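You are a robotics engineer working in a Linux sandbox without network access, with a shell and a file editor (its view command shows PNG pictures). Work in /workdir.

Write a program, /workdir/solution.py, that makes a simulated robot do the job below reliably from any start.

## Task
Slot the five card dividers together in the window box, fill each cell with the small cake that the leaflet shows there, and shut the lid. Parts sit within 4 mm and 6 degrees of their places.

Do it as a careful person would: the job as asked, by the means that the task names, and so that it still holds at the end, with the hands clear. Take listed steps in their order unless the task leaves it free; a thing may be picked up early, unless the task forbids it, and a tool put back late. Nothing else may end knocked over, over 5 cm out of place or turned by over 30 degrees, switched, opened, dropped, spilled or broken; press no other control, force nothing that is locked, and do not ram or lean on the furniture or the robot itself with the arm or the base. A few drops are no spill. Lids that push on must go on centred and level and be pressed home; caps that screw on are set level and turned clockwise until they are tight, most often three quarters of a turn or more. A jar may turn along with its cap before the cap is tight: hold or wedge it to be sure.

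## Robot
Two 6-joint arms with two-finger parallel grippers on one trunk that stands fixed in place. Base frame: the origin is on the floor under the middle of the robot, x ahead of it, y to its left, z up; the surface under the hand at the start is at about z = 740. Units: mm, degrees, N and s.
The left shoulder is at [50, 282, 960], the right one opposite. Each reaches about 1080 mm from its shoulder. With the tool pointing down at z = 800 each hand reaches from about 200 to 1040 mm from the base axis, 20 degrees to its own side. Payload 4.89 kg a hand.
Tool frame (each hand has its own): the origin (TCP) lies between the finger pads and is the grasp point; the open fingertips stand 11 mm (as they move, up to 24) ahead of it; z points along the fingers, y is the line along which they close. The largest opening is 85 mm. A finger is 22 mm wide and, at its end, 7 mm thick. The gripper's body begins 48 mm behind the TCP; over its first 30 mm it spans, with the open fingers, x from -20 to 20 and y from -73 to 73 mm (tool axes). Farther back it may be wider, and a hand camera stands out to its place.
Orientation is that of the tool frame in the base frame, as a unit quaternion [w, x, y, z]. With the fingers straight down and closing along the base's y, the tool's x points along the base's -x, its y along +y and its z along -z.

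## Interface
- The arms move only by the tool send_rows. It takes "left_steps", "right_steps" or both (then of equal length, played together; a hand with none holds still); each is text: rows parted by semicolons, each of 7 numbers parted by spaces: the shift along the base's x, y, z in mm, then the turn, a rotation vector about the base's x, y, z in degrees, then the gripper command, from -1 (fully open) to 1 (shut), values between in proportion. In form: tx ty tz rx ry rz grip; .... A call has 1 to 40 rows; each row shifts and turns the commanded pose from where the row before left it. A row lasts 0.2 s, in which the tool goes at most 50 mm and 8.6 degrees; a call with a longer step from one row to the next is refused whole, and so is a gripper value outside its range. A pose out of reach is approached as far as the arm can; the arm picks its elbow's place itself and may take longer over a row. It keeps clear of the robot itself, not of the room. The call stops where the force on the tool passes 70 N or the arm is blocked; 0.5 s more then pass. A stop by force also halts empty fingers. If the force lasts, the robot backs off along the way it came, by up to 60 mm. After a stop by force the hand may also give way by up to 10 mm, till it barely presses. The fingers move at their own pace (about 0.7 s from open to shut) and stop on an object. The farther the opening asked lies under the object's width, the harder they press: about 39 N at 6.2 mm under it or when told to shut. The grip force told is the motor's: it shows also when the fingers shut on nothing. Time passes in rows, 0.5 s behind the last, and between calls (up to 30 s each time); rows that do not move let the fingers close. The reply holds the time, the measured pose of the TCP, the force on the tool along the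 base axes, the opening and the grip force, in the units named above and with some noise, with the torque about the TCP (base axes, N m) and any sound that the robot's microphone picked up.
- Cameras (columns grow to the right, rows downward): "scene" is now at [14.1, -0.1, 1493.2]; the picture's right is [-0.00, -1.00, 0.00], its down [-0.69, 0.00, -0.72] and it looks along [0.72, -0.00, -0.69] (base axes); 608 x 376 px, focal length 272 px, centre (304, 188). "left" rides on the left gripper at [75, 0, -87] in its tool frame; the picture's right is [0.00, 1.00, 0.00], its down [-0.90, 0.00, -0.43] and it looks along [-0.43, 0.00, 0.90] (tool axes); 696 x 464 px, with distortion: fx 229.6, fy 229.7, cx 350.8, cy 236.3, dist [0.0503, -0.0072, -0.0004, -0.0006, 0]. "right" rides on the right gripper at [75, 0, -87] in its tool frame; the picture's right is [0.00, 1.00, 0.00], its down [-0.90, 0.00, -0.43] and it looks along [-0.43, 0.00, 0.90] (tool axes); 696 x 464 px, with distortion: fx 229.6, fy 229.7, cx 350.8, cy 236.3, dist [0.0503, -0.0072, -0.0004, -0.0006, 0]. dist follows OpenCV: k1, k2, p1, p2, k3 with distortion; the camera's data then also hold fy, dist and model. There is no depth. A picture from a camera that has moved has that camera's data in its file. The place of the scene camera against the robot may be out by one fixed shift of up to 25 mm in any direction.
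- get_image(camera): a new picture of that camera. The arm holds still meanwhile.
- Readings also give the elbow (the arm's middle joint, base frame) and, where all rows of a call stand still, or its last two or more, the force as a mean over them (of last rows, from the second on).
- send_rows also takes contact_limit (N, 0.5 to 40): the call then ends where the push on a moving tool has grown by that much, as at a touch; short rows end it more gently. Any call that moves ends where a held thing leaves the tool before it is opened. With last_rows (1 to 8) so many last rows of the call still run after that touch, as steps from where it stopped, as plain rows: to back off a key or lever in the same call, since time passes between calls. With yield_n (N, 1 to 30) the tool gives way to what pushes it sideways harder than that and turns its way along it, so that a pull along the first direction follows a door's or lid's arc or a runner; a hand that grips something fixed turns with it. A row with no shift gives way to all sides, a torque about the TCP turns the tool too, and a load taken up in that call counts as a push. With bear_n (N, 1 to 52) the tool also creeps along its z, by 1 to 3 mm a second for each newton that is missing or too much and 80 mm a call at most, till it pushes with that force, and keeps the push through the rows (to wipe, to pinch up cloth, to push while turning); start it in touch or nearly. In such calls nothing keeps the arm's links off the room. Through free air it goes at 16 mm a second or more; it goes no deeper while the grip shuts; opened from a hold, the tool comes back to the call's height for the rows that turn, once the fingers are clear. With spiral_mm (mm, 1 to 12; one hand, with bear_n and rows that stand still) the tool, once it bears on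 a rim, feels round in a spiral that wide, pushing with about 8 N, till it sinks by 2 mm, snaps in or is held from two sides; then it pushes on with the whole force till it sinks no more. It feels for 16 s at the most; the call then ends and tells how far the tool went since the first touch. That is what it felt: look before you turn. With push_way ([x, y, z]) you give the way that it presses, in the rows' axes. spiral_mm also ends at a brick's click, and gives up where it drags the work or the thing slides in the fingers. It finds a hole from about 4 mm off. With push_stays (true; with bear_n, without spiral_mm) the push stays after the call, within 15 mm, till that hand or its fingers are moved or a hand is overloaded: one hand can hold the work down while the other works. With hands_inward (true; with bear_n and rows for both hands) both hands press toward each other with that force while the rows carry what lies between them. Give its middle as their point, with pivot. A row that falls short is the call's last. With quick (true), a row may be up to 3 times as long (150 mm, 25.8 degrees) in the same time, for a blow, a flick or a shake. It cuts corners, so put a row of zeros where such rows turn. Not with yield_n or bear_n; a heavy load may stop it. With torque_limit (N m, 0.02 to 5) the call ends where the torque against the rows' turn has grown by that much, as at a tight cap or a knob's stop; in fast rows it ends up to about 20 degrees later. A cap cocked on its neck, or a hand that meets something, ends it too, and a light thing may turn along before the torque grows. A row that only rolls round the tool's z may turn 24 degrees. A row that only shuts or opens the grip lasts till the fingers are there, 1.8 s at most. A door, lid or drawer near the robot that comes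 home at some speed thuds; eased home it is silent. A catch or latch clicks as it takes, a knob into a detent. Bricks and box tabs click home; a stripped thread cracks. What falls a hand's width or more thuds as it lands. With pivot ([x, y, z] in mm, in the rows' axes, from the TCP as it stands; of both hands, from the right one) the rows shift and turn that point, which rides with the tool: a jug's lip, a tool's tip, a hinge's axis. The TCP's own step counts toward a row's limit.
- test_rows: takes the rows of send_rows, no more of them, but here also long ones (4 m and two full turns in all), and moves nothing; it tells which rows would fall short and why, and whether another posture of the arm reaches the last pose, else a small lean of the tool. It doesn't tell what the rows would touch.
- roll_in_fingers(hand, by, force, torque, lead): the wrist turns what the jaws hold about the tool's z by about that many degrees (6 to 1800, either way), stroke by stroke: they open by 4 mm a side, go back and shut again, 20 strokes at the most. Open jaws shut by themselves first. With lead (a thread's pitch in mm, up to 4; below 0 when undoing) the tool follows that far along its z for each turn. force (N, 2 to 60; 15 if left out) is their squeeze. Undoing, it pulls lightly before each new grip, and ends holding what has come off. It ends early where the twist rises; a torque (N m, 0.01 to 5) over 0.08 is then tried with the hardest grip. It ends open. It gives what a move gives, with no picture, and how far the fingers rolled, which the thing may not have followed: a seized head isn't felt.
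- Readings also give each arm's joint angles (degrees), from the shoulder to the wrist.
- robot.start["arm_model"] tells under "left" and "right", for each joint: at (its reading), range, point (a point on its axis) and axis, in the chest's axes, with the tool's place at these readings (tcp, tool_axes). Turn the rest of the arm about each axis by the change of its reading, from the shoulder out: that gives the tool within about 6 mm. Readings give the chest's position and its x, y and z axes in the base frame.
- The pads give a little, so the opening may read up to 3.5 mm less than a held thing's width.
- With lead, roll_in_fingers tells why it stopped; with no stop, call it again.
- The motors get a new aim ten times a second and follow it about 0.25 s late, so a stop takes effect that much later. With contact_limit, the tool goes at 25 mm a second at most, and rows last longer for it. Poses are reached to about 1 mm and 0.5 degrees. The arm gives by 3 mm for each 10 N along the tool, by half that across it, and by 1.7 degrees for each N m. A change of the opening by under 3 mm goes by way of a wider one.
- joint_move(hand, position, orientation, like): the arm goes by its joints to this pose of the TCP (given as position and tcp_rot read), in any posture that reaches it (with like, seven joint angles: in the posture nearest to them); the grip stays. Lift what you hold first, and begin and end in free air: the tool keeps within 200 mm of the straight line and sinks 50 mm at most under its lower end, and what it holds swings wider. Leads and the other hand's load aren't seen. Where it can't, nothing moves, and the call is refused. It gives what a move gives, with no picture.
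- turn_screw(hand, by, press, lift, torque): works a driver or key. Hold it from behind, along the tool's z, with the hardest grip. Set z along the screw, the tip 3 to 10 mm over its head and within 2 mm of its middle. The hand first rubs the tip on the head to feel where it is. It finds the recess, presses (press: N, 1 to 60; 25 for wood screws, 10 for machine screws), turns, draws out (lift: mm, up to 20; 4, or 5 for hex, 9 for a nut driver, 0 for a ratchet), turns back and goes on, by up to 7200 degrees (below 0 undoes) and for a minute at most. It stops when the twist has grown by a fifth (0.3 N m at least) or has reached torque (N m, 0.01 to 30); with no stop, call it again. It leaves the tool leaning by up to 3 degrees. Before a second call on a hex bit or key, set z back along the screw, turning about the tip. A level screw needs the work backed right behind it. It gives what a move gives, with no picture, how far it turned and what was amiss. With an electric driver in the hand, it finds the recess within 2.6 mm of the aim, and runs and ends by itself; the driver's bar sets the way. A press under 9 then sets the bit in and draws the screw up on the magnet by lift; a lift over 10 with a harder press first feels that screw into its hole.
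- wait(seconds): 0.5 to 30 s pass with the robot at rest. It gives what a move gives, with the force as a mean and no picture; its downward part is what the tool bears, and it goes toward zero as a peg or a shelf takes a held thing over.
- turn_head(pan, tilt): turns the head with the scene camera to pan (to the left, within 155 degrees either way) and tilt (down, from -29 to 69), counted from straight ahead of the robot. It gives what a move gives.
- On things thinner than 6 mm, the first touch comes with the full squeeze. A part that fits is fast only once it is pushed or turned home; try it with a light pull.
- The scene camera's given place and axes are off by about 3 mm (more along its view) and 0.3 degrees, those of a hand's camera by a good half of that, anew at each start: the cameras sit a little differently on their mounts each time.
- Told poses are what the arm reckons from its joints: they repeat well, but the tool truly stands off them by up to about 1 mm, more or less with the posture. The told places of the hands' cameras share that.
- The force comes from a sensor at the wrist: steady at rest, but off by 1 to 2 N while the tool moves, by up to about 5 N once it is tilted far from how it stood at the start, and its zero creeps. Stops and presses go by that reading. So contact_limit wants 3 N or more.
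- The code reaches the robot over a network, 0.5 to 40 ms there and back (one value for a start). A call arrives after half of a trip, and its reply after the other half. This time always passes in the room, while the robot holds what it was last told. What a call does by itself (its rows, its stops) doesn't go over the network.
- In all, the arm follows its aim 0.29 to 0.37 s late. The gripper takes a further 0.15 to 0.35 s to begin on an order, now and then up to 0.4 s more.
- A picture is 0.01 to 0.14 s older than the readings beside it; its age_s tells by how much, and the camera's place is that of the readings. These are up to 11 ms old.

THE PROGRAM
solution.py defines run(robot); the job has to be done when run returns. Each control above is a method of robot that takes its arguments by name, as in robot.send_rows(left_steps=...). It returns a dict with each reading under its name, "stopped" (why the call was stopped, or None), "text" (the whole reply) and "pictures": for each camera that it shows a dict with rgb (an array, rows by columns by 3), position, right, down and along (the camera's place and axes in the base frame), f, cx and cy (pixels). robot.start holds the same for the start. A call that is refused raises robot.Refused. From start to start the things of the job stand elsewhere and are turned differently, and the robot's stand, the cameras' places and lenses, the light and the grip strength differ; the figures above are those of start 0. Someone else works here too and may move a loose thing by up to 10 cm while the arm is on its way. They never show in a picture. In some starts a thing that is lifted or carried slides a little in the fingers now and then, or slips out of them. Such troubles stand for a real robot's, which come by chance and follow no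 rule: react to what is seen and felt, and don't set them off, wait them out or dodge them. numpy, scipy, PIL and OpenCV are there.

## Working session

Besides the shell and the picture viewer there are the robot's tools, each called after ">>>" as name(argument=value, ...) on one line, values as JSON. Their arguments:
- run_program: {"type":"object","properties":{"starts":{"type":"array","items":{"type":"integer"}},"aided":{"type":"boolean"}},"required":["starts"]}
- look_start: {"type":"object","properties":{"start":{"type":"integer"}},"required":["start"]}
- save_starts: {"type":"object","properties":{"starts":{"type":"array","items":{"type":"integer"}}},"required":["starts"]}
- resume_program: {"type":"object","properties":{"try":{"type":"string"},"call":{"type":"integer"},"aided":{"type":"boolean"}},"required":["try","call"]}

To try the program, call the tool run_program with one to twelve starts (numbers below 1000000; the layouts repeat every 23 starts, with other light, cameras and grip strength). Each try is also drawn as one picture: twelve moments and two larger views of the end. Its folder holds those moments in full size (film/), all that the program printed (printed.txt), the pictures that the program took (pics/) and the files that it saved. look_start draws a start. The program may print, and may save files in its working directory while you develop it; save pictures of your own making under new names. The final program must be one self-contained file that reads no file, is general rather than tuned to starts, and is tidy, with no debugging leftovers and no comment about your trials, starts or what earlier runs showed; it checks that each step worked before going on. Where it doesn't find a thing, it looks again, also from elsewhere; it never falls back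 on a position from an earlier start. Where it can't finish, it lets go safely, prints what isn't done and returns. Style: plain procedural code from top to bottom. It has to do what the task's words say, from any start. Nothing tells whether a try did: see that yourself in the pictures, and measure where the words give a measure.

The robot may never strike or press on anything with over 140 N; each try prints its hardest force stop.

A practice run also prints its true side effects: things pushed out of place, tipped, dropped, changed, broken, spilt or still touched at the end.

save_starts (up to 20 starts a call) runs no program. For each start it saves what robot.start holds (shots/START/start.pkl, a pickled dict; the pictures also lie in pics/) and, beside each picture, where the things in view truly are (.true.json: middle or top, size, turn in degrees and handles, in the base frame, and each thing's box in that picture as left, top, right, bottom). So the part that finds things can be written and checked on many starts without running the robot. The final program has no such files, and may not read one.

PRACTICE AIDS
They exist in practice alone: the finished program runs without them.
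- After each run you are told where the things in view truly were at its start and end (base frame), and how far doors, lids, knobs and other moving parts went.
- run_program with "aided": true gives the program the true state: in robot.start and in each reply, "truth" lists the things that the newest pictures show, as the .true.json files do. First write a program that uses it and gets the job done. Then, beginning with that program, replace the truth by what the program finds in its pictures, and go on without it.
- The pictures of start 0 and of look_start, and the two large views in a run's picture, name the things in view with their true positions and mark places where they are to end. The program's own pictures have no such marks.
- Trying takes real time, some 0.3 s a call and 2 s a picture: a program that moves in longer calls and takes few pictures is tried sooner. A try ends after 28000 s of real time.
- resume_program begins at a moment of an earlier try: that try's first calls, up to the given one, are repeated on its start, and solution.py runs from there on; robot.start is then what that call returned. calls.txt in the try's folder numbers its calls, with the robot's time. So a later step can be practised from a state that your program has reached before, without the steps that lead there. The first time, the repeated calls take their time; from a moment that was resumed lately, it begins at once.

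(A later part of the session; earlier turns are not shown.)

```bash
cd /workdir; cat dev/p8_look.py
```

```text
# ---------------------------------------------------------------- looking round

CAMERA, SIGHT = np.array([75.0, 0.0, -87.0]), np.array([-0.26, 0.0, 0.966])
SURVEYS = (((740, 380, 1010, 0, 10), (890, 380, 1010, 0, 10), (880, 120, 1010, 0, 10), (740, 120, 1010, 0, 10)),
           ((700, 470, 980, 30, 0), (880, 470, 980, 30, 25), (930, 250, 980, -30, 25), (900, 20, 980, -40, 25),
            (720, 20, 980, -60, 5), (680, 250, 980, 0, 0)))


def look(hand):
    """A picture by the hand's camera, taken once the arm has come to rest."""
    rest(hand)
    shot = state["robot"].get_image(camera=hand)["pictures"][hand]
    return make_view(hand, shot, measured(hand), opening(hand))


def viewpoints(target, distances, yaws, pitches):
    """Tool poses whose camera faces a point, whether each hand can take them, and whether the lid is in between."""
    choices = combinations(distances, yaws, pitches)
    poses = np.column_stack([np.zeros((len(choices), 3)), choices[:, 1:]])
    sights = tool_axes(poses) @ SIGHT * choices[:, :1]
    poses[:, :3] = target - sights - tool_axes(poses) @ CAMERA
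    lines = target - sights[:, None] * np.linspace(0.15, 1.0, 30)[:, None]
    good = {hand: room_along(hand, poses[:, None], 85.0, obstacles()) > 15.0 for hand in SIDE}
    return poses, good, gaps(lines, 12.0, lid_blocks(state["box"], state["lid"])) < 0.0


def views_of(target, distance, count, hands=tuple(SIDE)):
    """Pictures of a point: one from as steeply above as can be, the others from directions far apart."""
    poses, good, hidden = viewpoints(target, [distance], np.arange(-150.0, 151.0, 30.0), (-15.0, 0.0, 15.0, 25.0))
    hand = max(hands, key=lambda hand: good[hand].sum())
    if not good[hand].any():
        raise Trouble("no hand gets a view of %s" % np.round(target))
    costs = 0.001 * abs(poses[:, 3]) + 0.5 * hidden + 1e3 * ~good[hand]
    ways, views = tool_axes(poses) @ SIGHT, []
    merits, apart = -3.0 * ways[:, 2], np.full(len(poses), 2.0)
    for _ in range(count):
        best = np.argmax(merits - costs)
        travel(hand, poses[best], None if state["held"][hand] else 85.0)
        views.append(look(hand))
        merits = apart = np.minimum(apart, np.linalg.norm(ways - ways[best], axis=1))
    return views


def survey(stations):
    """Pictures of the table by both hands, from these poses of the left hand and their mirror images."""
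    views = []
    for hand, side in SIDE.items():
        own = []
        for station in stations:
            pose = within_reach(hand, np.multiply(station, (1, side, 1, side, 1)))
            while clearance(hand, pose, 85.0, room_blocks())[0] < 25.0:
                pose[:2] -= (5.0, 15.0)
            travel(hand, pose, 85.0)
            own.append(look(hand))
        if hand not in state["white"]:
            calibrate_camera(hand, own)
        views += own
    return views


def read_leaflet():
    """Notes which kind of cake the leaflet shows in each cell. Tells whether it could be read."""
    foot = np.array([*state["board"][:2] + (395.0, -100.0), TABLE_Z + 20.0])
    poses, good, hidden = viewpoints(foot, np.arange(340.0, 700.0, 40.0), np.arange(-45.0, 46.0, 7.5),
                                     np.arange(15.0, 46.0, 5.0))
    costs = np.linalg.norm(poses[:, :3] - foot, axis=1) + 2.0 * abs(poses[:, 3]) + 500.0 * hidden
    costs, readings = costs + 1e6 * ~(good["left"] | good["right"]), []
    while costs.min() < 1e6 and len(readings) < 8 and min(readings, default=[1.0])[0] > 0.1:
        best = costs.argmin()
        hand = "right" if good["right"][best] else "left"
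        travel(hand, poses[best], 85.0)
        readings.append(min(map(read_panel, leaflet_panels(look(hand))), default=(1e3, [])))
        costs += 400.0 * (np.linalg.norm(poses[:, :3] - poses[best, :3], axis=1) < 100.0)
    miss, kinds = min(readings, default=(1e3, []))
    state["kinds"] = kinds if miss < 0.17 else []
    return miss < 0.17


def settled(views, cake):
    """A nearly upright cake stands on the board or on the table, or it leans on the board's edge."""
    if tilt_of(cake) > 45.0:
        return cake
    local = to_frame(state["board"], cake["middle"])[:2]
    beyond = abs(local) - BOARD_HALF
    ways = [(ground(cake["middle"]) + CAKE_HEIGHT / 2, UP)]
    if -8.0 < beyond.max() < 30.0:
        outward = turn_z(state["board"][2])[:2, beyond.argmax()] * np.sign(local[beyond.argmax()])
        ways = [(TABLE_Z + CAKE_HEIGHT / 2, UP), (BOARD_Z + CAKE_HEIGHT / 2, UP),
                (TABLE_Z + rest_height(LEANING), leaned(LEANING * outward))]
    near = nearest_views(views, cake["middle"], 4)
    fits = [fit_level(near, dict(cake, middle=np.append(cake["middle"][:2], z), axis=axis)) for z, axis in ways]
    return max(fits, key=lambda fit: fit["quality"])


def note_cakes(views):
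    """Notes the cakes that are not yet in their cells. Tells whether all ten are known."""
    state["cakes"] = cakes = cakes_at("cell")
    found = [settled(views, cake) for cake in find_cakes(views)]
    for cake in sorted(found, key=lambda cake: cake["kind"] is None):
        if len(cakes) < len(CELLS) and (cake["kind"] is None or sum(cake["kind"] == c["kind"] for c in cakes) < 2):
            cakes.append(cake)
    return len(cakes) == len(CELLS)


def look_round():
    """Finds the board, the box, the cards and the cakes, from more places if need be. Tells whether it saw all."""
    views = []
    for stations in SURVEYS:
        views += survey(stations)
        board = state["board"] if "board" in state else find_board(views)
        box = find_box(views)
        if board is None or box is None:
            continue
        state["board"] = board
        note_box(box)
        state["cards"] = state["cards"] or find_cards(views)
        if state["cards"] and note_cakes(views):
            return True
    if not state["cards"]:
        raise Trouble("the box and the dividers are not all to be seen")
    return False


def note_box(box):
    """Notes where the box stands, and with it the cakes in it."""
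    old = state.get("box", box)
    state["box"] = np.array([*box[:2], old[2] + wrap(box[2] - old[2])])
    for cake in cakes_at("cell", "astray"):
        cake["middle"] = to_world(box, to_frame(old, cake["middle"]))


def follow_box(views, spread=4.0):
    """Corrects the box's place from its rim in these views."""
    box, quality = fit_frame(views, rim_pairs(), state["box"], spread, spread / 3.0)
    if quality < 0.27:
        raise Trouble("the box is not where it was")
    note_box(box)


def box_stays(hand, view):
    """Tells whether the box is where it was. If not, the hand finds it anew from higher up, with what it holds."""
    try:
        follow_box([view])
        return True
    except Trouble:
        glide(hand, [within_reach(hand, raised(state["pose"][hand], RIM_Z + 170.0 - state["pose"][hand][2]))])
    box = find_box(views_of(to_world(state["box"], (0, 0, RIM_Z)), 290.0, 2, [hand]))
    if box is None or np.linalg.norm(box[:2] - state["box"][:2]) + abs(wrap(box[2] - state["box"][2])) < 2.0:
        raise Trouble("the box is not to be seen")
    note_box(box)
    return False


def carried(cake, pose):
    """A held cake as it lies when the tool is in this pose."""
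    turn = tool_axes(pose) @ tool_axes(cake["grip"]).T
    return dict(cake, middle=pose[:3] + turn @ (cake["middle"] - cake["grip"][:3]), axis=turn @ cake["axis"])


def note_card(card, views):
    """Notes from the brown edge of its top whether a card is in its seat, loose beside or above it, or not there."""
    home, top, end = seat(card, state["box"]), FLOOR_Z + CARD_HEIGHT, card["length"] / 2 - 8.0
    view = min(views, key=lambda view: abs(to_frame(home, view["place"])[1]))
    far = -np.copysign(CARD_THICK / 2, to_frame(home, view["place"])[1])
    red, blue, _ = tones(view)
    pairs, short = edge((-end, far, top), (end, far, top), (0, -0.8 * far, 0), end / 20), card["length"] == SHORT_CARD
    frame, quality = fit_frame([dict(view, grey=red - blue)], pairs, home, 6.0, 14.0 if short else 6.0)
    beside = not short and abs(to_frame(home, to_world(frame, pairs[[0, -1], 0]))[:, 1] - far / 5).max() > 3.8
    if card["where"] != "box":
        card["where"] = "lost" if quality < 0.18 else "loose" if beside or card["proud"] > 7.0 else "box"
    loose = card["where"] == "loose" and beside
    card["off"] = (frame - home) * (loose, loose, loose or short) * (quality >= 0.18)


def nearest_cell(cake):
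    return int(np.argmin(np.linalg.norm(to_world(state["box"], CELLS) - cake["middle"], axis=1)))


def off_centre(cake):
    """The level way from a cake to the middle of its cell; for a stray, on a little, to make room by the walls."""
    middle = CELLS[nearest_cell(cake)] * ((0.98, 0.92, 1.0) if cake["where"] == "astray" else 1.0)
    return (to_world(state["box"], middle) - cake["middle"]) * (1.0, 1.0, 0.0)


def note_standing(cake, views):
    """Notes just where a cake stands in its cell, or that it stands there no more."""
    near = nearest_views(views, cake["middle"], 4)
    upright = fit_level(near, cake, 5.0)
    toppled = fit_colour(near, upright, True)
    cake["middle"] = upright["middle"]
    if upright["quality"] < 0.3 or (tilt_of(toppled) > 45.0 and toppled["quality"] > upright["quality"] + 0.05):
        cake["where"] = "lost"


def note_stray(cake, views):
    """Notes a cake found in the box: as in its place if it stands upright in a finished cell of its kind."""
    state["cakes"].append(cake)
    if cake["middle"][2] > CELLS[0, 2] + 8.0:
        return
    cake["middle"][2] = CELLS[0, 2] + 2.0
    if tilt_of(cake) < 45.0:
        cake.update(middle=cake["middle"] - 2.0 * UP, axis=UP)
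        cake.update(fit_level(nearest_views(views, cake["middle"], 4), cake, 3.0), cell=nearest_cell(cake))
        if len(cards_at("box")) == len(state["cards"]) and state["kinds"][cake["cell"]] == cake["kind"]:
            cake["where"] = "cell"


def look_into_box():
    """Notes how the cards and the cakes lie in the box."""
    views = [views_of(to_world(state["box"], (x, 0.0, RIM_Z - 12.0)), 190.0, 1)[0] for x in (-90.0, 0.0, 90.0)]
    follow_box(views)
    for card in cards_at("box", "loose", "lost"):
        note_card(card, views)
    views += views_of(to_world(state["box"], (0.0, 0.0, RIM_Z - 12.0)), 230.0, 3)[1:]
    for cake in cakes_at("cell"):
        note_standing(cake, views)
    state["cakes"] = cakes_at("table", "cell")
    for cake in find_strays(views):
        note_stray(cake, views)


def lid_angle(views):
    """How far the lid stands open, from the dark front bar of its frame."""
    def shown(angle, shift):
        bar = lid_point(np.linspace(-130, 130, 14)[:, None], np.array([120.0, 124.0, 128.0, 111.0]), 0.0, angle)
        return share(views, "lid", to_world(state["box"], bar + [0.0, shift, 0.0])).mean(0) @ (1, 1, 1, -3) / 3.0

    quality, angle = max((shown(angle, shift) - 0.01 * abs(shift), angle) for angle in np.arange(0.0, 70.0, 1.5)
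                         for shift in np.arange(-6.0, 6.1, 1.5))
    return angle if quality > 0.5 else LID_OPEN


def inspect(cake):
    """Looks at a cake on the table from three sides, and notes how it lies and of which kind it is."""
    views = views_of(cake["middle"], 220.0, 3)
    cake["where"] = "sought"
    found = [fit for fit in find_cakes(views, cake["middle"]) if apart_from(fit["middle"], cakes_at("table"))]
    if found:
        nearest = min(found, key=lambda fit: np.linalg.norm(fit["middle"] - cake["middle"]))
        cake.update(settled(views, nearest))
    cake["where"] = "table"
    if not found:
        raise Trouble("a cake is not where it was")
```

```bash
cd /workdir; cat dev/p9_act.py
```

```text
# ---------------------------------------------------------------- handling the cakes

def release(hand, width):
    set_opening(hand, width)
    state["load"][hand] = state["held"][hand] = None


def follow_cake(cake, hand):
    """How far the cake stands from where it was noted, as far as this hand's camera can tell."""
    view = look(hand)
    seen = fit_level([view], cake, 6.0) if cake["kind"] else fit_cup([view], cake["middle"])
    shift, sight = seen["middle"] - cake["middle"], cake["middle"] - view["place"]
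    if tilt_of(cake) > 10.0 or np.linalg.norm(sight[:2]) > -sight[2]:
        across = view["tool"][1][:, 1]
        shift = across * (shift @ across) * (cake["kind"] is not None)
    if np.linalg.norm(shift) > 9.0 or seen["quality"] < (0.45 if cake["kind"] else -1.0):
        raise Trouble("a cake is not where it was")
    cake["middle"] = cake["middle"] + shift
    return np.append(shift, (0.0, 0.0))


def note_held(cake, hand, grip):
    cake["where"], cake["grip"] = "hand", grip
    state["held"][hand] = cake
    state["load"][hand] = np.array([[*(cake["middle"] - grip[:3]) @ tool_axes(grip), 25.0]])


def close_on_cake(hand, widths, wide):
    """Closes the fingers to one width after the other till they hold something gently. Tells whether they do."""
    for width in widths:
        set_opening(hand, width)
        if squeeze(hand) > (0.3 if width == widths[-1] else 0.55):
            return True
        set_opening(hand, wide)
    return False


def lift_cake(cake, hand):
    grip = state["pose"][hand]
    if not close_on_cake(hand, CAKE_WIDTH - np.arange(3.0), CAKE_OPENING):
        raise Trouble("the fingers closed on no cake")
    note_held(cake, hand, grip)
    glide(hand, [raised(grip, 40.0)], 14.0)


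def take_cake(cake, hand, grip):
    travel(hand, backed(grip, 70.0), CAKE_OPENING)
    for back in (30.0, 0.0):
        grip = grip + follow_cake(cake, hand)
        glide(hand, [backed(grip, back)], 12.0)
    lift_cake(cake, hand)


def put_cake(cake, hand, drop):
    """Sets the held cake down on the table or the board."""
    travel(hand, raised(drop, 40.0))
    glide(hand, [raised(drop, 8.0)], 12.0)
    feel(hand, drop, 4.0, 1.5)
    placed = carried(cake, drop)
    cake.update(where="table", middle=placed["middle"], axis=UP if placed["axis"][2] > 0.77 else placed["axis"])
    release(hand, CAKE_OPENING)
    glide(hand, [backed(state["pose"][hand], 70.0)], 14.0)


def shift_cake(cake, boxes, fetchers=tuple(SIDE)):
    """Moves a cake to a free place clear of the box's frames, and turns it toward upright on the way."""
    inspect(cake)
    plan = plan_shift(cake, boxes, fetchers)
    if plan is None:
        raise Trouble("a cake lies where no hand can take it")
    hand, grip, drop = plan
    take_cake(cake, hand, grip)
    put_cake(cake, hand, drop)
    inspect(cake)


def stand_cakes_up():
    for _ in range(4 * len(CELLS)):
        toppled = [cake for cake in cakes_at("table") if tilt_of(cake) > 10.0]
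        if not toppled:
            return
        shift_cake(min(toppled, key=tilt_of), [state["box"]])
    raise Trouble("the toppled cakes do not stay upright")


def lower_cake(cake, hand, cell):
    """Sets the held cake in the middle of its cell."""
    for _ in range(3):
        pose = cell_pose(hand, cell, state["box"])
        if pose is None:
            raise Trouble("a cell is out of reach")
        turn = pose[3] - state["box"][2]
        travel(hand, raised(pose, 50.0))
        view = look(hand)
        if box_stays(hand, view):
            break
    else:
        raise Trouble("the box does not stay in its place")
    take_measured_pose(hand)
    held = carried(cake, state["pose"][hand])
    seen = fit_level([view], held, 4.0)
    slide = (seen["middle"] - held["middle"]) @ heading(pose[3])
    if seen["quality"] < 0.35 or abs(slide) > 3.5:
        raise Trouble("the cake has slid in the fingers or out of them")
    pose = over_cell(cell, state["box"], [state["box"][2] + turn])[0]
    pose[:3] -= heading(pose[3]) * (slide - np.clip(0.4 * slide, -0.6, 0.6))
    glide(hand, [raised(pose, 50.0), raised(pose, 20.0)], 10.0)
    if feel(hand, pose, 4.0, 2.0) and state["pose"][hand][2] > pose[2] + 4.0:
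        glide(hand, [raised(pose, 50.0)], 10.0)
        raise Trouble("the cake does not go down into its cell")
    cake.update(where="cell", cell=cell, middle=to_world(state["box"], CELLS[cell]), axis=UP)
    release(hand, CELL_OPENING)
    glide(hand, [raised(pose, 10.0)], 4.0)
    glide(hand, [raised(pose, 50.0)], 14.0)
    if fit_level([look(hand)], cake, 4.0)["quality"] < 0.08:
        raise Trouble("the cake is not to be seen in its cell")


def fill_cell(cell):
    """Brings a cake of the kind that the leaflet shows to a cell, by way of the table if one hand cannot."""
    for _ in range(4):
        if any(cake["cell"] == cell for cake in cakes_at("cell")):
            return
        stand_cakes_up()
        hands = cell_hands(cell, state["box"])
        cakes = [cake for cake in cakes_at("table") if cake["kind"] == state["kinds"][cell]]
        if not cakes or not hands:
            raise Trouble("no %s cake can be brought to its cell" % state["kinds"][cell])
        plan = plan_filling(cell, cakes)
        if plan:
            cake, hand, grip = plan
            take_cake(cake, hand, grip)
            lower_cake(cake, hand, cell)
        else:
            shift_cake(cakes[0], [state["box"]], hands)
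    raise Trouble("no cake gets within reach of its cell")


# ---------------------------------------------------------------- handling the box and the cards

def drag_box(goal):
    """Slides the box by a wall to the goal."""
    plan = plan_drag(state["box"], goal)
    if plan is None:
        raise Trouble("no hand can slide the box")
    hand, wall, grip = plan
    travel(hand, raised(drag_path(state["box"], goal, wall, grip, 2)[0], 45.0), WALL_OPENING)
    follow_box([look(hand)])
    path = drag_path(state["box"], goal, wall, grip, 21)
    glide(hand, [raised(path[0], 45.0), raised(path[0], 18.0)], 12.0)
    if feel(hand, path[0], 5.0, 3.0):
        raise Trouble("the fingers do not get over the box's wall")
    set_opening(hand, 0.0)
    if not holds(hand):
        raise Trouble("the fingers closed on no wall")
    glide(hand, path[1:], 10.0, 3.0)
    note_box(goal)
    set_opening(hand, WALL_OPENING)
    glide(hand, [raised(path[-1], 45.0)], 12.0)
    follow_box([look(hand)], 9.0)


def bring_box_near():
    """Slides the box to where the arms reach all of it, after clearing the cakes out of its way."""
    for _ in range(3):
        plan = plan_box()
        if plan is None:
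            raise Trouble("there is no place at which the arms reach the whole box")
        goal, blocking = plan
        if np.allclose(goal, state["box"]):
            return
        for cake in blocking:
            shift_cake(cake, np.linspace(state["box"], goal, 16))
        drag_box(goal)
        if workable(state["box"]):
            return
    raise Trouble("the box does not get within reach")


def pick_card(card, hand, grip, frame, foot):
    """Pinches a card that stands in this frame with its foot at that height, and lifts it."""
    pose = pinch(frame, foot + CARD_HEIGHT - CARD_GRIP_DEPTH, grip)
    set_opening(hand, CARD_OPENING)
    travel(hand, raised(pose, 60.0))
    glide(hand, [raised(pose, 18.0)], 14.0)
    if feel(hand, pose, 5.0, 3.0):
        raise Trouble("the fingers do not get over a divider")
    set_opening(hand, 0.0)
    if not holds(hand):
        raise Trouble("the fingers closed on no divider")
    spine = to_world(frame, combinations(np.linspace(-0.46, 0.46, 13) * card["length"], [0], [foot + 14]))
    state["load"][hand] = np.column_stack([(spine - pose[:3]) @ tool_axes(pose), np.full(len(spine), 14.0)])
    card.update(where="hand", grip=pinch(card["frame"], BOARD_Z + CARD_HEIGHT - CARD_GRIP_DEPTH, grip))
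    state["held"][hand] = card
    glide(hand, [raised(pose, 20.0)], 5.0)
    glide(hand, [raised(pose, 60.0)], 14.0)


def take_card(card, hand, grip):
    """Takes a card from the rack, or from where it stands loose in the box."""
    if card["where"] == "loose":
        turn = plan_way_in(card, hand, [grip], state["box"])[1]
        pick_card(card, hand, grip, seat(card, state["box"]) + card["off"] + [0, 0, turn], FLOOR_Z + card["proud"])
        return
    travel(hand, raised(pinch(card["frame"], BOARD_Z + CARD_HEIGHT - CARD_GRIP_DEPTH, grip), 60.0), CARD_OPENING + 22.0)
    frame, quality = fit_frame([look(hand)], card_pairs(card["length"], BOARD_Z + CARD_HEIGHT, False), card["frame"],
                               4.0, 0.5)
    if quality < 0.1:
        raise Trouble("a divider is not where it was")
    card["frame"][:2] = to_world(card["frame"], to_frame(card["frame"], frame) * (0, 1, 0))[:2]
    pick_card(card, hand, grip, card["frame"], BOARD_Z)


def sink(hand, home, lift, limit=5.0, step=1.5, enough=4.0):
    """Feels its way down between edges, if need be from a little to either side. Tells how far it stays short."""
    def shortfall(offset):
        goal = home + np.append(offset * heading(home[3] + 90.0), (0.0, 0.0))
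        glide(hand, [raised(state["pose"][hand], home[2] + lift - state["pose"][hand][2]), raised(goal, lift)], 6.0)
        feel(hand, raised(goal, -2.0), limit, step)
        if state["held"][hand] is not None and not holds(hand):
            raise Trouble("the divider has slipped from the fingers")
        return measured(hand)[0][2] - home[2]

    shortfalls = {}
    for offset in (0.0, 0.9, -0.9, 1.8, -1.8, 2.7, -2.7):
        shortfalls[offset] = shortfall(offset)
        if shortfalls[offset] < enough:
            return shortfalls[offset]
    return shortfall(min(shortfalls, key=lambda offset: shortfalls[offset] + 0.5 * abs(offset)))


def lower_card(card, hand, grip):
    """Brings the held card askew under the rim, turns it straight and feels it down into its slots."""
    for _ in range(3):
        way = plan_way_in(card, hand, [grip], state["box"])
        if way is None:
            raise Trouble("a divider's seat is out of reach")
        travel(hand, card_path(card, state["box"], *way)[0])
        if box_stays(hand, look(hand)):
            break
    else:
        raise Trouble("the box does not stay in its place")
    over, under, straight, _ = card_path(card, state["box"], *way)
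    glide(hand, [over])
    if feel(hand, under, 4.0, 2.5):
        raise Trouble("the divider does not get under the box's rim")
    glide(hand, [straight], 5.0, 2.0)
    follow_box([look(hand)])
    home, along = card_path(card, state["box"], *way)[3], heading(straight[3])
    home[:3] -= along * ((home[:3] - straight[:3]) @ along)
    shortfall = sink(hand, home, straight[2] - home[2])
    if shortfall > CARD_GRIP_DEPTH + 3.0:
        raise Trouble("the divider does not find its slots")
    card.update(where="loose", proud=0.0, off=np.zeros(3))
    release(hand, CARD_OPENING)
    glide(hand, [raised(state["pose"][hand], 55.0)], 12.0)
    view = look(hand)
    follow_box([view])
    if shortfall > 4.0:
        press_card(card)
    note_card(card, [view])
    if card["where"] != "box":
        raise Trouble("the divider does not sit in its place")


def fingers_in_box(frames, tips, alongs, width):
    """The hand and the tool poses with the fingertips at that height across each frame, within the box."""
    grips = combinations(alongs, FLIPS, (0.0, -8.0, 8.0, -16.0, 16.0))
    paths = np.array([[pinch(frame, tips, grip, width) for frame in frames] for grip in grips])
    paths = np.concatenate([paths, raised(paths[:, :1], 45.0)], 1)
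    blocks = obstacles(("box", *cakes_at("astray"))) + wall_blocks(state["box"])
    effort = 0.3 * abs(grips[:, 2]) + 0.005 * abs(paths[:, 0, 3])
    rooms = {hand: room_along(hand, paths, width, blocks) for hand in SIDE}
    score, hand, index = max((min(room, 6.0) - effort[index] - 1e3 * (room < 1.0), hand, index) for hand in SIDE
                             for index, room in enumerate(rooms[hand]))
    if score < -500.0:
        raise Trouble("no hand reaches into the box")
    return hand, paths[index, :-1]


def press_card(card):
    """Presses a card home by its middle, and notes how far its top still stands too high."""
    hand, (pose,) = fingers_in_box([seat(card, state["box"])], FLOOR_Z + CARD_HEIGHT, (0.0,), 0.0)
    travel(hand, raised(pose, 45.0), 0.0)
    glide(hand, [raised(pose, 22.0)], 12.0)
    feel(hand, raised(pose, -3.0), 6.0, 1.0)
    card["proud"] = max(0.0, state["pose"][hand][2] - pose[2])
    glide(hand, [raised(pose, 45.0)], 12.0)


def square_card(card):
    """Draws a short card in the box square, with the shut fingers resting on the top of one end."""
    home = seat(card, state["box"])
    askew = card["off"][2]
    frames = [home + [0.0, 0.0, turn - np.clip(0.4 * askew, -4.5, 4.5)] for turn in (askew, -1.2 * np.sign(askew))]
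    hand, (start, goal) = fingers_in_box(frames, FLOOR_Z + CARD_HEIGHT, (-46.0, 46.0), 0.0)
    travel(hand, raised(start, 45.0), 0.0)
    glide(hand, [raised(start, 14.0)], 12.0)
    glide(hand, [raised(start, 2.0)], 2.0)
    play(hand, between([raised(start, 2.0)] * 6 + [raised(goal, 2.0)], 1.0), bear_n=3.5)
    glide(hand, [raised(goal, 8.0)], 2.0)
    glide(hand, [raised(goal, 45.0)], 12.0)


def set_card(card):
    if card["where"] == "box":
        return
    if card["where"] == "lost":
        card["where"] = "rack"
    plan = plan_card(card, state["box"])
    if plan is None and plan_card(card, state["box"], state["cakes"]):
        shift_cake(min(cakes_at("table"), key=lambda cake: np.linalg.norm(cake["middle"][:2] - card["frame"][:2])),
                   [state["box"]])
        plan = plan_card(card, state["box"])
    if plan is None:
        raise Trouble("no hand can bring a divider to the box")
    take_card(card, *plan)
    lower_card(card, *plan)
    if abs(card["off"][2]) > 3.5:
        square_card(card)


# ---------------------------------------------------------------- setting the box right, and the lid

def centre_cake(cake):
    """Draws a cake to the middle of its cell with the shut fingers resting lightly on its top."""
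    way, points = off_centre(cake), surface(cake)
    rolling = np.cross(cake["axis"], UP)
    way += rolling * (way @ rolling)
    way *= 1.0 + 1.0 / max(np.linalg.norm(way), 2.0)
    top = cake["middle"][2] + points[np.hypot(*points[:, :2].T) < 12.0, 2].max(initial=CAKE_HEIGHT / 2)
    frames = [(*place[:2], state["box"][2]) for place in (cake["middle"], cake["middle"] + way)]
    hand, (start, goal) = fingers_in_box(frames, top - 3.0, (0.0,), 0.0)
    travel(hand, raised(start, 45.0), 0.0)
    glide(hand, [raised(start, 10.0)], 12.0)
    feel(hand, start, 4.0, 1.0)
    start[2] = goal[2] = max(start[2], state["pose"][hand][2] - 2.5)
    glide(hand, [start, goal], 1.0)
    glide(hand, [raised(goal, 8.0)], 2.0)
    glide(hand, [raised(goal, 45.0)], 12.0)


def fetch_stray(cake):
    """Takes a cake that lies amiss out of the box and sets it on the table. Tells whether it came."""
    plan = plan_fetch(cake)
    if plan is None:
        return False
    hand, grip, high, snug, wide = plan
    noted = cake["middle"]
    travel(hand, raised(high, 45.0), wide, (cake,))
    follow_box([look(hand)])
    grip, high = (pose + np.append(cake["middle"] - noted, (0.0, 0.0)) for pose in (grip, high))
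    glide(hand, [raised(high, 45.0), raised(high, 16.0)], 10.0)
    feel(hand, high, 4.0, 1.0)
    set_opening(hand, snug)
    widths = np.arange(snug - 1.5, 34.9, -1.5)
    for first in range(min(3, len(widths))):
        if sink(hand, grip, high[2] - grip[2], 4.0, 1.0, 3.0) > 5.0:
            break
        grip = state["pose"][hand]
        lift = between([grip, raised(grip, 14.0)], 3.0)[1:]
        if close_on_cake(hand, widths[first:first + 3], snug) and not play(hand, lift) and holds(hand):
            note_held(cake, hand, grip)
            put_back(cake, hand)
            return True
        set_opening(hand, snug)
    glide(hand, [raised(state["pose"][hand], 14.0)], 3.0)
    glide(hand, [raised(high, 45.0)], 10.0)
    return False


def tidy_box():
    """Takes strays out of the box, turns the cards square and centres the cakes. Tells whether all then sits right."""
    for slack in np.linspace(0.0, 1.2, 6):
        look_into_box()
        strays = sorted(cakes_at("astray"), key=lambda cake: -cake["middle"][2])
        askew = [card for card in cards_at("box") if abs(card["off"][2]) > 2.3 + slack]
        aside = [cake for cake in cakes_at("cell") if np.linalg.norm(off_centre(cake)) > 2.3 + slack]
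        if not strays and not askew and not aside:
            return True
        if (askew and not slack) or not any(fetch_stray(cake) for cake in strays):
            for card in askew:
                square_card(card)
            for cake in strays + aside:
                centre_cake(cake)
    return False


def finish_box():
    """Makes sure that each cell has its cake and that all sits right."""
    for cell in range(len(CELLS)):
        fill_cell(cell)
    tidy = tidy_box()
    if len({cake["cell"] for cake in cakes_at("cell")}) < len(CELLS):
        raise Trouble("a cell is without its cake")
    if not tidy:
        print("Not done: some things in the box may sit a little out of their places.")


def lead_lid():
    """Leads the lid down with one finger and presses it home."""
    plan = plan_lid(state["box"])
    if plan is None:
        raise Trouble("no hand reaches the lid")
    hand, grip = plan
    angles = np.arange(state["lid"] + 8.0, 5.9, -1.5)
    travel(hand, raised(lid_path(state["box"], grip, angles)[0], 30.0), LID_OPENING)
    if state["lid"] > 90.0:
        follow_box([look(hand)])
    path = lid_path(state["box"], grip, angles)
    glide(hand, [raised(path[0], 30.0), path[0]], 8.0)
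    glide(hand, path[1:])
    shut = lid_path(state["box"], grip, [0.0])[0]
    feel(hand, raised(shut, -4.0), 5.0, 1.0)
    glide(hand, [raised(shut, 30.0)], 8.0)
    glide(hand, [within_reach(hand, raised(shut, 130.0))])


def shut_lid():
    for _ in range(3):
        lead_lid()
        state["lid"] = 60.0
        state["lid"] = lid_angle(views_of(to_world(state["box"], (0, -40.0, RIM_Z)), 270.0, 3))
        if state["lid"] < 2.5:
            return
    raise Trouble("the lid does not shut")


# ---------------------------------------------------------------- the job

def still_held(thing, hand):
    return holds(hand) or (thing.get("kind") is not None
                           and fit_level([look(hand)], carried(thing, state["pose"][hand]), 4.0)["quality"] > 0.5)


def put_back(thing, hand):
    """Sets a held card in its rack, or a held cake on a free place."""
    glide(hand, [raised(state["pose"][hand], max(0.0, RIM_Z + 58.0 - state["pose"][hand][2]))], 10.0)
    if "kind" in thing:
        drop = plan_drop(thing, hand, thing["grip"], thing["grip"][4], tilt_of(thing), [state["box"]], SIDE)
        put_cake(thing, hand, thing["grip"] if drop is None else drop)
    else:
        travel(hand, raised(thing["grip"], 45.0))
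        sink(hand, thing["grip"], 30.0)
        thing["where"] = "rack"


def free_hand(hand):
    """Puts back what the hand still holds and draws it out of the work."""
    thing = state["held"][hand]
    if thing is not None and still_held(thing, hand):
        put_back(thing, hand)
    elif thing is not None:
        thing["where"] = "lost"
    release(hand, CARD_OPENING if state["width"][hand] <= CARD_OPENING else max(state["width"][hand], CELL_OPENING))
    if state["pose"][hand][2] < RIM_Z + 60.0:
        glide(hand, [within_reach(hand, backed(state["pose"][hand], 60.0))], 10.0)


def take_stock():
    """Frees the hands, looks at everything anew and sets right what has gone amiss in the box."""
    for hand in SIDE:
        free_hand(hand)
    if state["lid"] > 90.0:
        all_seen = look_round()
        if not workable(state["box"]):
            bring_box_near()
        if cards_at("box", "lost") or not all_seen:
            tidy_box()


def attempt(step, *things):
    """Does a step; after trouble it takes stock and tries again."""
    for tries in range(6):
        try:
            if tries:
                take_stock()
            return step(*things)
        except (Trouble, state["robot"].Refused) as trouble:
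            print("Trouble:", trouble)
            last = trouble
    raise Trouble(last)


def park():
    """Leaves both hands empty and clear of the work."""
    for hand in (*SIDE, *SIDE):
        try:
            if np.linalg.norm(state["pose"][hand] - rest_pose(hand)) > 20.0:
                free_hand(hand)
                travel(hand, rest_pose(hand), alone=False)
        except (Trouble, state["robot"].Refused) as trouble:
            print("Trouble:", trouble)


def run(robot):
    begin(robot)
    try:
        attempt(look_round)
        read = attempt(read_leaflet)
        attempt(bring_box_near)
        if not read and not attempt(read_leaflet):
            raise Trouble("the leaflet cannot be read")
        for card in state["cards"]:
            attempt(set_card, card)
        for cell in range(len(CELLS)):
            attempt(fill_cell, cell)
        attempt(finish_box)
        attempt(shut_lid)
    except Trouble as trouble:
        print("Given up: %s. Not done: %d dividers, %d cakes and the lid."
              % (trouble, len(SLOTS) + 1 - len(cards_at("box")), len(CELLS) - len(cakes_at("cell"))))
    park()
```

```bash
cd /workdir; cat dev/p7_plan.py
```

```text
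# ---------------------------------------------------------------- planning: cards, box wall and lid

CARD_GRIP_DEPTH, CARD_OPENING = 13.0, 18.0
WALL_GRIP_DEPTH, WALL_OPENING = 12.0, 24.0
LID_OPENING = 70.0
FLIPS = (-360.0, -180.0, 0.0, 180.0, 360.0)


def pinch(frame, tips, grip, width=CARD_THICK):
    """The tool pose that has its fingertips at that height, across the frame's x; grip is (along, flip, pitch)."""
    along, flip, pitch = grip
    return backed([*to_world(frame, (along, 0.0, tips)), frame[2] + flip, pitch], tip_lead(width))


def card_path(card, box, grip, turn, twist):
    """Tool poses that bring a held card over the box askew, under the rim, straight, and down to its seat."""
    tips, frame = CARD_HEIGHT - CARD_GRIP_DEPTH, seat(card, box) + [0.0, 0.0, turn]
    askew = frame + [0.0, 0.0, twist * (26.0 if card["length"] == SHORT_CARD else 16.0)]
    return [pinch(askew, RIM_Z + 18 + tips, grip), pinch(askew, RIM_Z - 7 + tips, grip),
            pinch(frame, RIM_Z - 7 + tips, grip), pinch(frame, FLOOR_Z + tips, grip)]


def plan_way_in(card, hand, grips, box, skip=()):
    """The best of the grips, the card's half turns on the way and the side it goes in askew to; or None."""
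    ways = [(grip, turn, twist) for grip in grips for turn in FLIPS for twist in (-1.0, 1.0)]
    if not ways:
        return None
    paths = np.array([card_path(card, box, *way) for way in ways])
    rooms = room_along(hand, paths, CARD_OPENING, obstacles(("box", card, *skip), box) + wall_blocks(box))
    best = np.argmax(np.minimum(rooms, 8.0) - 0.002 * (abs(paths[:, 3, 3]) + [abs(way[0][1]) for way in ways]))
    return ways[best] if rooms[best] > 2.0 else None


def plan_card(card, box, skip=()):
    """The hand and the grip with which a card gets from the rack into the box; None if there are none."""
    around = obstacles((card, *skip), box)
    alongs = (-20.0, 20.0) if card["length"] == SHORT_CARD else (0.0,)
    for lean in (0.0, 8.0, 16.0, 24.0, 30.0):
        for hand in ("right", "left"):
            grips = combinations(alongs, FLIPS[1:4], sorted({-lean, lean}))
            picks = np.array([pinch(card["frame"], BOARD_Z + CARD_HEIGHT - CARD_GRIP_DEPTH, grip) for grip in grips])
            rooms = room_along(hand, np.stack([picks, raised(picks, 25), raised(picks, 60)], 1), CARD_OPENING, around)
            way = plan_way_in(card, hand, grips[rooms > 2.0], box, skip)
            if way:
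                return hand, way[0]
    return None


def drag_path(start, goal, wall, grip, count):
    """Tool poses that hold a wall (its frame in the box) while the box slides from start to goal."""
    boxes = np.linspace(start, goal, count)
    return np.array([pinch([*to_world(box, (*wall[:2], 0))[:2], box[2] + wall[2]], RIM_Z - WALL_GRIP_DEPTH, grip)
                     for box in boxes])


def plan_drag(start, goal, skip=()):
    """The hand, the wall and the grip with which to slide the box to the goal; None if there are none."""
    ways = [((0.0, WALL / 2 - BOX_Y, 0.0), along) for along in (-110.0, -55.0, 0.0, 55.0, 110.0)]
    ways += [((side * (BOX_X - WALL / 2), 0.0, 90.0), along) for side in (-1, 1) for along in (-30.0, 25.0)]
    ways = [(wall, np.array([along, flip, pitch])) for wall, along in ways for flip in FLIPS
            for pitch in (-30.0, -15.0, 0.0, 15.0, 30.0)]
    paths = np.array([drag_path(start, goal, wall, grip, 9) for wall, grip in ways])
    ends = [np.stack([paths[:, end], raised(paths[:, end], 45.0)], 1) for end in (0, -1)]
    effort = [0.15 * abs(grip[2]) + 0.03 * abs(grip[0]) + 0.04 * abs(wall[0]) for wall, grip in ways]
    best = (-1e3, None)
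    for hand in SIDE:
        room = room_along(hand, paths, WALL_OPENING, obstacles(("box", "lid", *skip)))
        for box, end in zip((start, goal), ends):
            room = np.minimum(room, room_along(hand, end, WALL_OPENING, obstacles(("box", *skip), box)))
            far_walls = clearance(hand, raised(end[:, 0], WALL_GRIP_DEPTH + 8.0), WALL_OPENING, wall_blocks(box))
            room = np.minimum(room, np.where(far_walls > 2.0, 1e3, -1.0))
        scores = np.where(room > 3.0, np.minimum(room, 10.0) - effort, -1e3)
        if scores.max() > best[0]:
            best = (scores.max(), (hand, *ways[scores.argmax()]))
    return best[1]


def lid_path(box, grip, angles):
    """Tool poses in which the inner face of the rear finger leads the lid's edge, and later its tip the lid's top."""
    poses = []
    for angle in angles:
        _, y, z = lid_point(0.0, LID_LENGTH, 0.0, angle)
        y += np.interp(angle, (0.0, 20.0, 50.0, 60.0), (4.0, 10.0, 10.0, 0.0)) - LID_OPENING / 2
        z += np.interp(angle, (0.0, 10.0, 20.0, 50.0, 60.0), (1.0, 0.0, -4.0, -5.0, -13.0))
        poses.append(pinch([*to_world(box, (0, y, 0))[:2], box[2]], z, grip, LID_OPENING))
    return np.array(poses)


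def plan_lid(box, skip=()):
    """The hand and the grip with which to lead the lid shut; None if there are none."""
    grips = combinations((0.0, -50.0, 50.0, -100.0, 100.0), FLIPS, (0.0, -12.0, 12.0, -24.0, 24.0))
    paths = np.array([lid_path(box, grip, (LID_OPEN + 8, 110.0, 90.0, 60.0, 30.0, 0.0)) for grip in grips])
    paths = np.concatenate([paths, raised(paths[:, [0, -1]], 30.0)], 1)
    effort, best = 0.3 * abs(grips[:, 2]) + 0.03 * abs(grips[:, 0]) + 0.002 * abs(paths[:, 0, 3]), (-1e3, None)
    for hand in SIDE:
        room = room_along(hand, paths, LID_OPENING, obstacles(("box", "lid", *skip), box))
        scores = np.where(room > 3.0, -effort, -1e3)
        if scores.max() > best[0]:
            best = (scores.max(), (hand, grips[scores.argmax()]))
    return best[1]


# ---------------------------------------------------------------- planning: cakes

CAKE_OPENING, CAKE_WIDTH, CELL_OPENING = 58.0, 39.5, 44.2
CELLS = combinations((-120.0, -60.0, 0.0, 60.0, 120.0), (31.0, -31.0), [FLOOR_Z + CAKE_HEIGHT / 2])
PITCHES, CELL_PITCH, CELL_LIFT = np.arange(-69.0, 43.0, 5.0), 6.0, 11.0
LEANING, ON_ITS_SIDE = 23.0, 76.0


def cake_poses(middles, turns, beyond):
    """Tool poses for each middle and each (yaw, pitch), with the fingertips so far beyond the middle."""
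    poses = [[*middle, *turn] for middle in middles for turn in turns]
    return backed(poses, tip_lead(CAKE_WIDTH) - beyond)


def cake_room(hand, poses, blocks):
    """The clearance for gripping or letting go of a cake at each pose, with the ways there and away."""
    paths = np.stack([poses, backed(poses, 30.0), backed(poses, 70.0), raised(poses, 40.0)], 1)
    return room_along(hand, paths, (CAKE_OPENING,) * 3 + (CAKE_WIDTH,), blocks)


def cake_grips(cake, hands, pitches, beyond, box=None, square=True):
    """The possible grips as (clearance, hand, pose); with square, the fingers close square to a toppled cake's axis."""
    yaws = np.arange(-210.0, 211.0, 15.0)
    if square and 10.0 < tilt_of(cake) < 170.0:
        yaws = np.degrees(np.arctan2(cake["axis"][1], cake["axis"][0])) + np.array(FLIPS)
    poses, blocks = cake_poses([cake["middle"]], combinations(yaws, pitches), beyond), obstacles((cake,), box)
    return [(room, hand, pose) for hand in hands for room, pose in zip(cake_room(hand, poses, blocks), poses)
            if room > 2.0]


def plain_grips(cake, hands, box=None):
    return cake_grips(cake, hands, [CELL_PITCH], -1.0, box) if tilt_of(cake) < 10.0 else []


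def over_cell(cell, box, yaws):
    """Tool poses that hold a cake in a cell with the fingertips just clear of the cards' tops."""
    return cake_poses([to_world(box, CELLS[cell]) + UP * CELL_LIFT], combinations(yaws, [CELL_PITCH]), -1.0)


def cell_pose(hand, cell, box):
    """The pose in which the hand lets a cake down into a cell, its fingers clear of the walls; None if it cannot."""
    poses = over_cell(cell, box, box[2] + np.arange(-405.0, 406.0, 15.0))
    room = room_along(hand, np.stack([poses, raised(poses, 25.0), raised(poses, 50.0)], 1), CELL_OPENING,
                      lid_blocks(box, state["lid"]))
    walls = clearance(hand, poses, CELL_OPENING, wall_blocks(box))
    scores = np.minimum(room, 8.0) + 3.0 * np.minimum(walls, 7.0) - 0.01 * abs(poses[:, 3])
    scores[(room < 3.0) | (walls < 0.0)] = -1e3
    return poses[scores.argmax()] if scores.max() > -1e3 else None


def cell_hands(cell, box):
    return [hand for hand in SIDE if cell_pose(hand, cell, box) is not None]


def plan_filling(cell, cakes):
    """The cake, the hand and the grip that fill a cell with room to spare and little turning; or None."""
    goals = {hand: cell_pose(hand, cell, state["box"]) for hand in cell_hands(cell, state["box"])}
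    ways = [(min(room, 10.0) - 0.04 * abs(pose[3] - goals[hand][3]), cake, hand, pose)
            for cake in cakes for room, hand, pose in plain_grips(cake, goals)]
    return max(ways, key=lambda way: way[0])[1:] if ways else None


def reaches(hand, places, height, spare=12.0):
    """Whether the hand gets over these level places, pointing down."""
    flat = np.reshape(places, (-1, 2))
    poses = np.column_stack([flat, np.full(len(flat), height), np.zeros((len(flat), 2))])
    return (arm_shape(hand, poses)["spare"] > spare).reshape(np.shape(places)[:-1])


def rack_points():
    return np.vstack([to_world(card["frame"], combinations(np.linspace(-1, 1, 7) * card["length"] / 2, [0], [0]))
                      for card in state["cards"]])[:, :2]


def free_spots(cake, boxes):
    """Flat places to set a cake down on, clear of the box in each of its frames, with the room round each."""
    half_x, half_y = BOARD_HALF
    local = combinations(np.arange(25.0 - half_x, half_x, 22.0), np.arange(-half_y - 140, half_y + 140, 22.0), [0])
    spots = to_world(state["board"], local)
    from_edge = outside(local[:, :2], (-half_x, -half_y), (half_x, half_y))
    spots[:, 2] = np.where(from_edge < 0.0, BOARD_Z, TABLE_Z)
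    room = np.linalg.norm(spots[:, None, :2] - rack_points(), axis=-1).min(1) + 5.0
    boxes = np.atleast_2d(boxes)
    room = np.minimum(room, outside(into_frames(boxes, spots), (-BOX_X, -BOX_Y), (BOX_X, BOX_Y)).min(0))
    room = np.minimum(room, outside(into_frames(boxes[[0, -1]], spots), (-BOX_X, 0), (BOX_X, 140.0)).min(0))
    for other in state["cakes"]:
        if other is not cake and other["where"] == "table":
            room = np.minimum(room, np.linalg.norm(spots[:, :2] - other["middle"][:2], axis=1) - 10.0)
    good = (room > 50.0) & ((from_edge < -24.0) | (from_edge > 36.0)) & (abs(spots[:, 1]) < 490.0)
    return spots[good], room[good]


def rest_height(tilt):
    """How high a cake's middle is when it touches the ground tipped by so much."""
    height, radius = np.array(SHAPES["yam"])[:, :2].T
    return float(np.max((CAKE_HEIGHT / 2 - height) * np.cos(np.radians(tilt)) + radius * np.sin(np.radians(tilt))))


def turned_pitches(cake, pose, tilt):
    """The pitches at which a cake gripped in this pose comes to the given tilt."""
    toward = cake["axis"] @ heading(pose[3])
    senses = (-1.0, 1.0) if tilt_of(cake) > 170.0 else (1.0 if toward >= 0.0 else -1.0,)
    pitches = [pose[4] + sense * (tilt_of(cake) - tilt) for sense in senses]
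    return [pitch for pitch in pitches if PITCHES.min() - 1.0 <= pitch <= PITCHES.max() + 1.0]


def next_tilts(cake):
    """The tilts to which one grip can bring a cake on its way to upright, the best first."""
    tilt = tilt_of(cake)
    return (0.0,) if tilt < 40.0 else (0.0, 12.0) if tilt < 112.0 else (ON_ITS_SIDE, ON_ITS_SIDE + 5.0)


def plan_drop(cake, hand, grip, pitch, tilt, boxes, fetchers):
    """Where the hand can set down a cake that it took in the grip, so that it can be dealt with from there."""
    spots, room = free_spots(cake, boxes)
    served = [reaches(fetcher, spots[:, :2], 860.0) for fetcher in SIDE]
    wanted = np.any([near for fetcher, near in zip(SIDE, served) if fetcher in fetchers], 0)
    scores = np.minimum(room, 75.0 if tilt < 40 else 130.0) + 30.0 * np.sum(served, 0) * (tilt < 40)
    scores -= 0.04 * np.linalg.norm(spots - cake["middle"], axis=1) + 0.3 * near_edge(spots)
    spots = spots[np.argsort(-scores)[wanted[np.argsort(-scores)]]] + UP * rest_height(tilt)
    turns = combinations(grip[3] + np.arange(-360.0, 360.0, 20.0), [pitch])
    axis, offset = (cake["axis"], cake["middle"] - grip[:3]) @ tool_axes(grip)
    blocks = obstacles((cake,))
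    for first in range(0, len(spots), 25):
        poses = np.array([[*spot, *turn] for spot in spots[first:first + 25] for turn in turns])
        middles = poses[:, :3].copy()
        poses[:, :3] -= tool_axes(poses) @ offset
        rooms = cake_room(hand, poses, blocks)
        order = np.argsort(0.002 * np.arange(len(poses)) + 0.005 * abs(poses[:, 3] - grip[3]) - np.minimum(rooms, 7.0))
        for index in order[rooms[order] > 2.0][:8]:
            placed = dict(cake, middle=middles[index], axis=tool_axes(poses[index]) @ axis if tilt > 40 else UP)
            if can_go_on(cake, placed, boxes[-1], fetchers):
                return poses[index]
    return None


def can_go_on(cake, placed, box, fetchers):
    """Whether a cake, once set down so, can be fetched or stood up."""
    cakes = state["cakes"]
    state["cakes"] = [other for other in cakes if other is not cake]
    if tilt_of(placed) < 10.0:
        good = len(plain_grips(placed, fetchers, box)) > 0
    else:
        grips = cake_grips(placed, SIDE, PITCHES[::2], 6.0, box)
        goal = next_tilts(placed)[0]
        good = sum(len(turned_pitches(placed, pose, goal)) for room, _, pose in grips if room > 3.0) > 1
    state["cakes"] = cakes
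    return good


def plan_shift(cake, boxes, fetchers):
    """The hand, the grip and the pose to let go in, which move a cake to a free place and turn it toward upright."""
    tilt = tilt_of(cake)
    beyond = 2.0 if tilt < 40.0 else 6.0
    for goal, square in [(goal, True) for goal in (*next_tilts(cake), tilt)] + [(tilt, False)]:
        grips = cake_grips(cake, SIDE, PITCHES, beyond, square=square)
        ways = [(min(room, 7.0) - 0.002 * ((pose[4] + 8) ** 2 + (pitch + 8) ** 2) - 0.004 * abs(pose[3]), hand, pose,
                 pitch) for room, hand, pose in grips for pitch in turned_pitches(cake, pose, goal)]
        tried = set()
        for _, hand, pose, pitch in sorted(ways, key=lambda way: -way[0]):
            if (hand, round(pitch / 12.0)) not in tried and len(tried) < 8:
                tried.add((hand, round(pitch / 12.0)))
                drop = plan_drop(cake, hand, pose, pitch, goal, boxes, fetchers)
                if drop is not None:
                    return hand, pose, drop
    return None


def surface(cake):
    """Points on the surface of a cake, counted from its middle."""
    heights = np.linspace(0.0, CAKE_HEIGHT, 20)[:, None, None]
    radii = np.interp(heights, (0.0, 18.0, 24.0, CAKE_HEIGHT), (17.0, CAKE_RADIUS, CAKE_RADIUS, 9.0))
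    return ((heights - CAKE_HEIGHT / 2) * cake["axis"] + radii * (RING @ cross_axes(cake["axis"]))).reshape(-1, 3)


def plan_fetch(cake):
    """For a cake in the box: the hand, its poses at the cake and just above the cards, and the openings at both."""
    others = [other for other in cakes_at("cell", "astray") if other is not cake]
    blocks = obstacles(("box", cake, *others)) + box_blocks()
    blocks += [part for other in others for part in cake_blocks(other, 14.0)]
    pitches, shifts = combinations((0.0, 8.0), np.arange(-5.0, 5.1, 1.0)).T
    middle, best = cake["middle"] + UP * 4.0 * (tilt_of(cake) < 10.0), (-1e3, None)
    for yaw in state["box"][2] % 10.0 + np.arange(-210.0, 211.0, 10.0):
        along, across = heading(yaw), heading(yaw + 90.0)
        extent = surface(cake) @ across
        snug = np.ptp(extent) - 2.0
        tips = middle + along * np.clip(off_centre(cake) @ along, -3.0, 3.0)
        tips = tips + across * (shifts[:, None] + (extent.max() + extent.min()) / 2)
        poses = backed(np.column_stack([tips, np.full(len(tips), yaw), pitches]), tip_lead(snug))
        high = raised(poses, max(FLOOR_Z + CARD_HEIGHT + 1.5 - middle[2], 0.0))
        effort = 8.0 * abs(cake["axis"] @ across) + 0.1 * pitches + 0.1 * abs(shifts) + 0.003 * abs(yaw)
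        for hand in SIDE:
            room = clearance(hand, poses, snug, blocks)
            straddles = clearance(hand, poses, snug - 12.0, box_blocks()) < 0.0
            rows = np.flatnonzero(reachable(hand, poses, 8.0) & (room > -1.2) & ~straddles)
            for extra in (0.0, 4.0, 9.0, 15.0) if len(rows) else ():
                margin = extra + 3.0 - 2.0 * abs(shifts[rows])
                scores = 2.0 * np.minimum(room[rows], 1.5) + 0.4 * np.minimum(margin, 7.0) - effort[rows]
                above = room_along(hand, np.stack([high[rows], raised(high[rows], 45.0)], 1), snug + extra, blocks)
                scores[(above < 0.1) | (margin < -3.0)] = -1e3
                if scores.max() > best[0]:
                    row = rows[scores.argmax()]
                    best = (scores.max(), (hand, poses[row], high[row], snug, snug + extra))
    return best[1]


# ---------------------------------------------------------------- planning: where the box is best worked on

def box_candidates():
    """Frames on the board and clear of the rack in which the arms reach the whole box, with a cost for each."""
    start, (half_x, half_y) = state["box"], BOARD_HALF
    local = combinations(np.arange(40.0 - half_x, half_x - 40, 15.0), np.arange(-half_y, half_y, 15.0), [0])
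    frames = np.array([start] + [[x, y, start[2] + turn] for x, y, _ in to_world(state["board"], local)
                                 for turn in np.arange(-200.0, 201.0, 10.0)])
    feet = out_of_frames(frames, combinations((-100, 100), (-45, 45))).reshape(-1, 2)
    feet = into_frames(state["board"][None], feet).reshape(len(frames), -1, 2)
    frames = frames[outside(feet, -BOARD_HALF, BOARD_HALF).max(1) < 0.0]
    cells = np.array([reaches(hand, out_of_frames(frames, CELLS), 860.0) for hand in SIDE])
    frames, cells = frames[cells.any(0).all(1)], cells[:, cells.any(0).all(1)]
    shift = np.linalg.norm(frames[:, :2] - start[:2], axis=1) + 2.0 * abs(frames[:, 2] - start[2])
    lid_in_the_way = np.minimum(1.0 + np.sin(np.radians(frames[:, 2])), 1.0)
    ways_in = out_of_frames(frames, CELLS - (0.0, 70.0, 0.0))
    costs = 0.003 * shift + 0.6 * (shift > 0.0) + 8.0 * lid_in_the_way + 0.03 * near_edge(ways_in).mean(1)
    for card in cards_at("rack"):
        places = out_of_frames(frames, [(card["slot"], 0.0)])[:, 0]
        yaws, needed = frames[:, 2] + seat(card, np.zeros(3))[2], np.full(len(frames), 1e4)
        for pitch in (24.0, -24.0, 16.0, -16.0, 8.0, -8.0, 0.0):
            poses = np.column_stack([places, np.full(len(frames), 850.0), yaws, np.full(len(frames), pitch)])
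            needed[arm_shape("right", poses)["spare"] > 30.0] = abs(pitch)
        shaded = outside(into_frames(frames, [card["frame"]])[:, 0], (-BOX_X, 0), (BOX_X, 140.0)) < 40.0
        costs += 0.008 * needed + 1e3 * shaded
    return frames[costs < 50.0], cells[:, costs < 50.0], costs[costs < 50.0]


def swept(frames, points):
    """How near the box comes to each point (columns) as it slides to each frame (rows)."""
    return np.min([outside(into_frames(state["box"] + part * (frames - state["box"]), points), (-BOX_X, -BOX_Y),
                           (BOX_X, BOX_Y)) for part in np.linspace(0.0, 1.0, 19)], 0)


def workable(box):
    """Whether the cards, the cakes and the lid could all be handled with the box in this frame."""
    return (all(cell_hands(cell, box) for cell in range(len(CELLS))) and plan_lid(box, state["cakes"])
            and all(plan_card(card, box, state["cakes"]) for card in cards_at("rack")))


def plan_box():
    """The frame to work on the box in and the cakes to clear away first, with the least extra handling; or None."""
    frames, cells, costs = box_candidates()
    cakes = cakes_at("table")
    places = np.reshape([cake["middle"][:2] for cake in cakes], (-1, 2))
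    now = state["box"][None]
    near_rack = swept(frames, rack_points())
    costs += 1e3 * (near_rack < np.minimum(14.0, swept(now, rack_points()) - 1.0)).any(1)
    shaded = outside(into_frames(frames, places), (-BOX_X, BOX_Y), (BOX_X, 300.0)) < 25.0
    blocking = (swept(frames, places) < np.minimum(40.0, swept(now, places) - 1.0)) | shaded
    for index, cake in enumerate(cakes):
        if not cake_grips(cake, SIDE, PITCHES[::2], 2.0):
            costs += 1e3 * blocking[:, index]
        if tilt_of(cake) < 10.0:
            own = [cell for cell, kind in enumerate(state["kinds"]) if kind == cake["kind"]]
            near = np.array([reaches(hand, cake["middle"][:2], 860.0) for hand in SIDE])
            direct = cells[near][:, :, own].any(0).mean(1) if own else 1.0
            costs += np.where(blocking[:, index], 1.2, 1.0 - direct)
    for index in [index for index in np.argsort(costs)[:400] if costs[index] < 500.0][::3][:40]:
        box, first = frames[index], [cake for cake, flag in zip(cakes, blocking[index]) if flag]
        if workable(box) and (np.allclose(box, state["box"]) or plan_drag(state["box"], box, first)):
            return box, first
    return None
```

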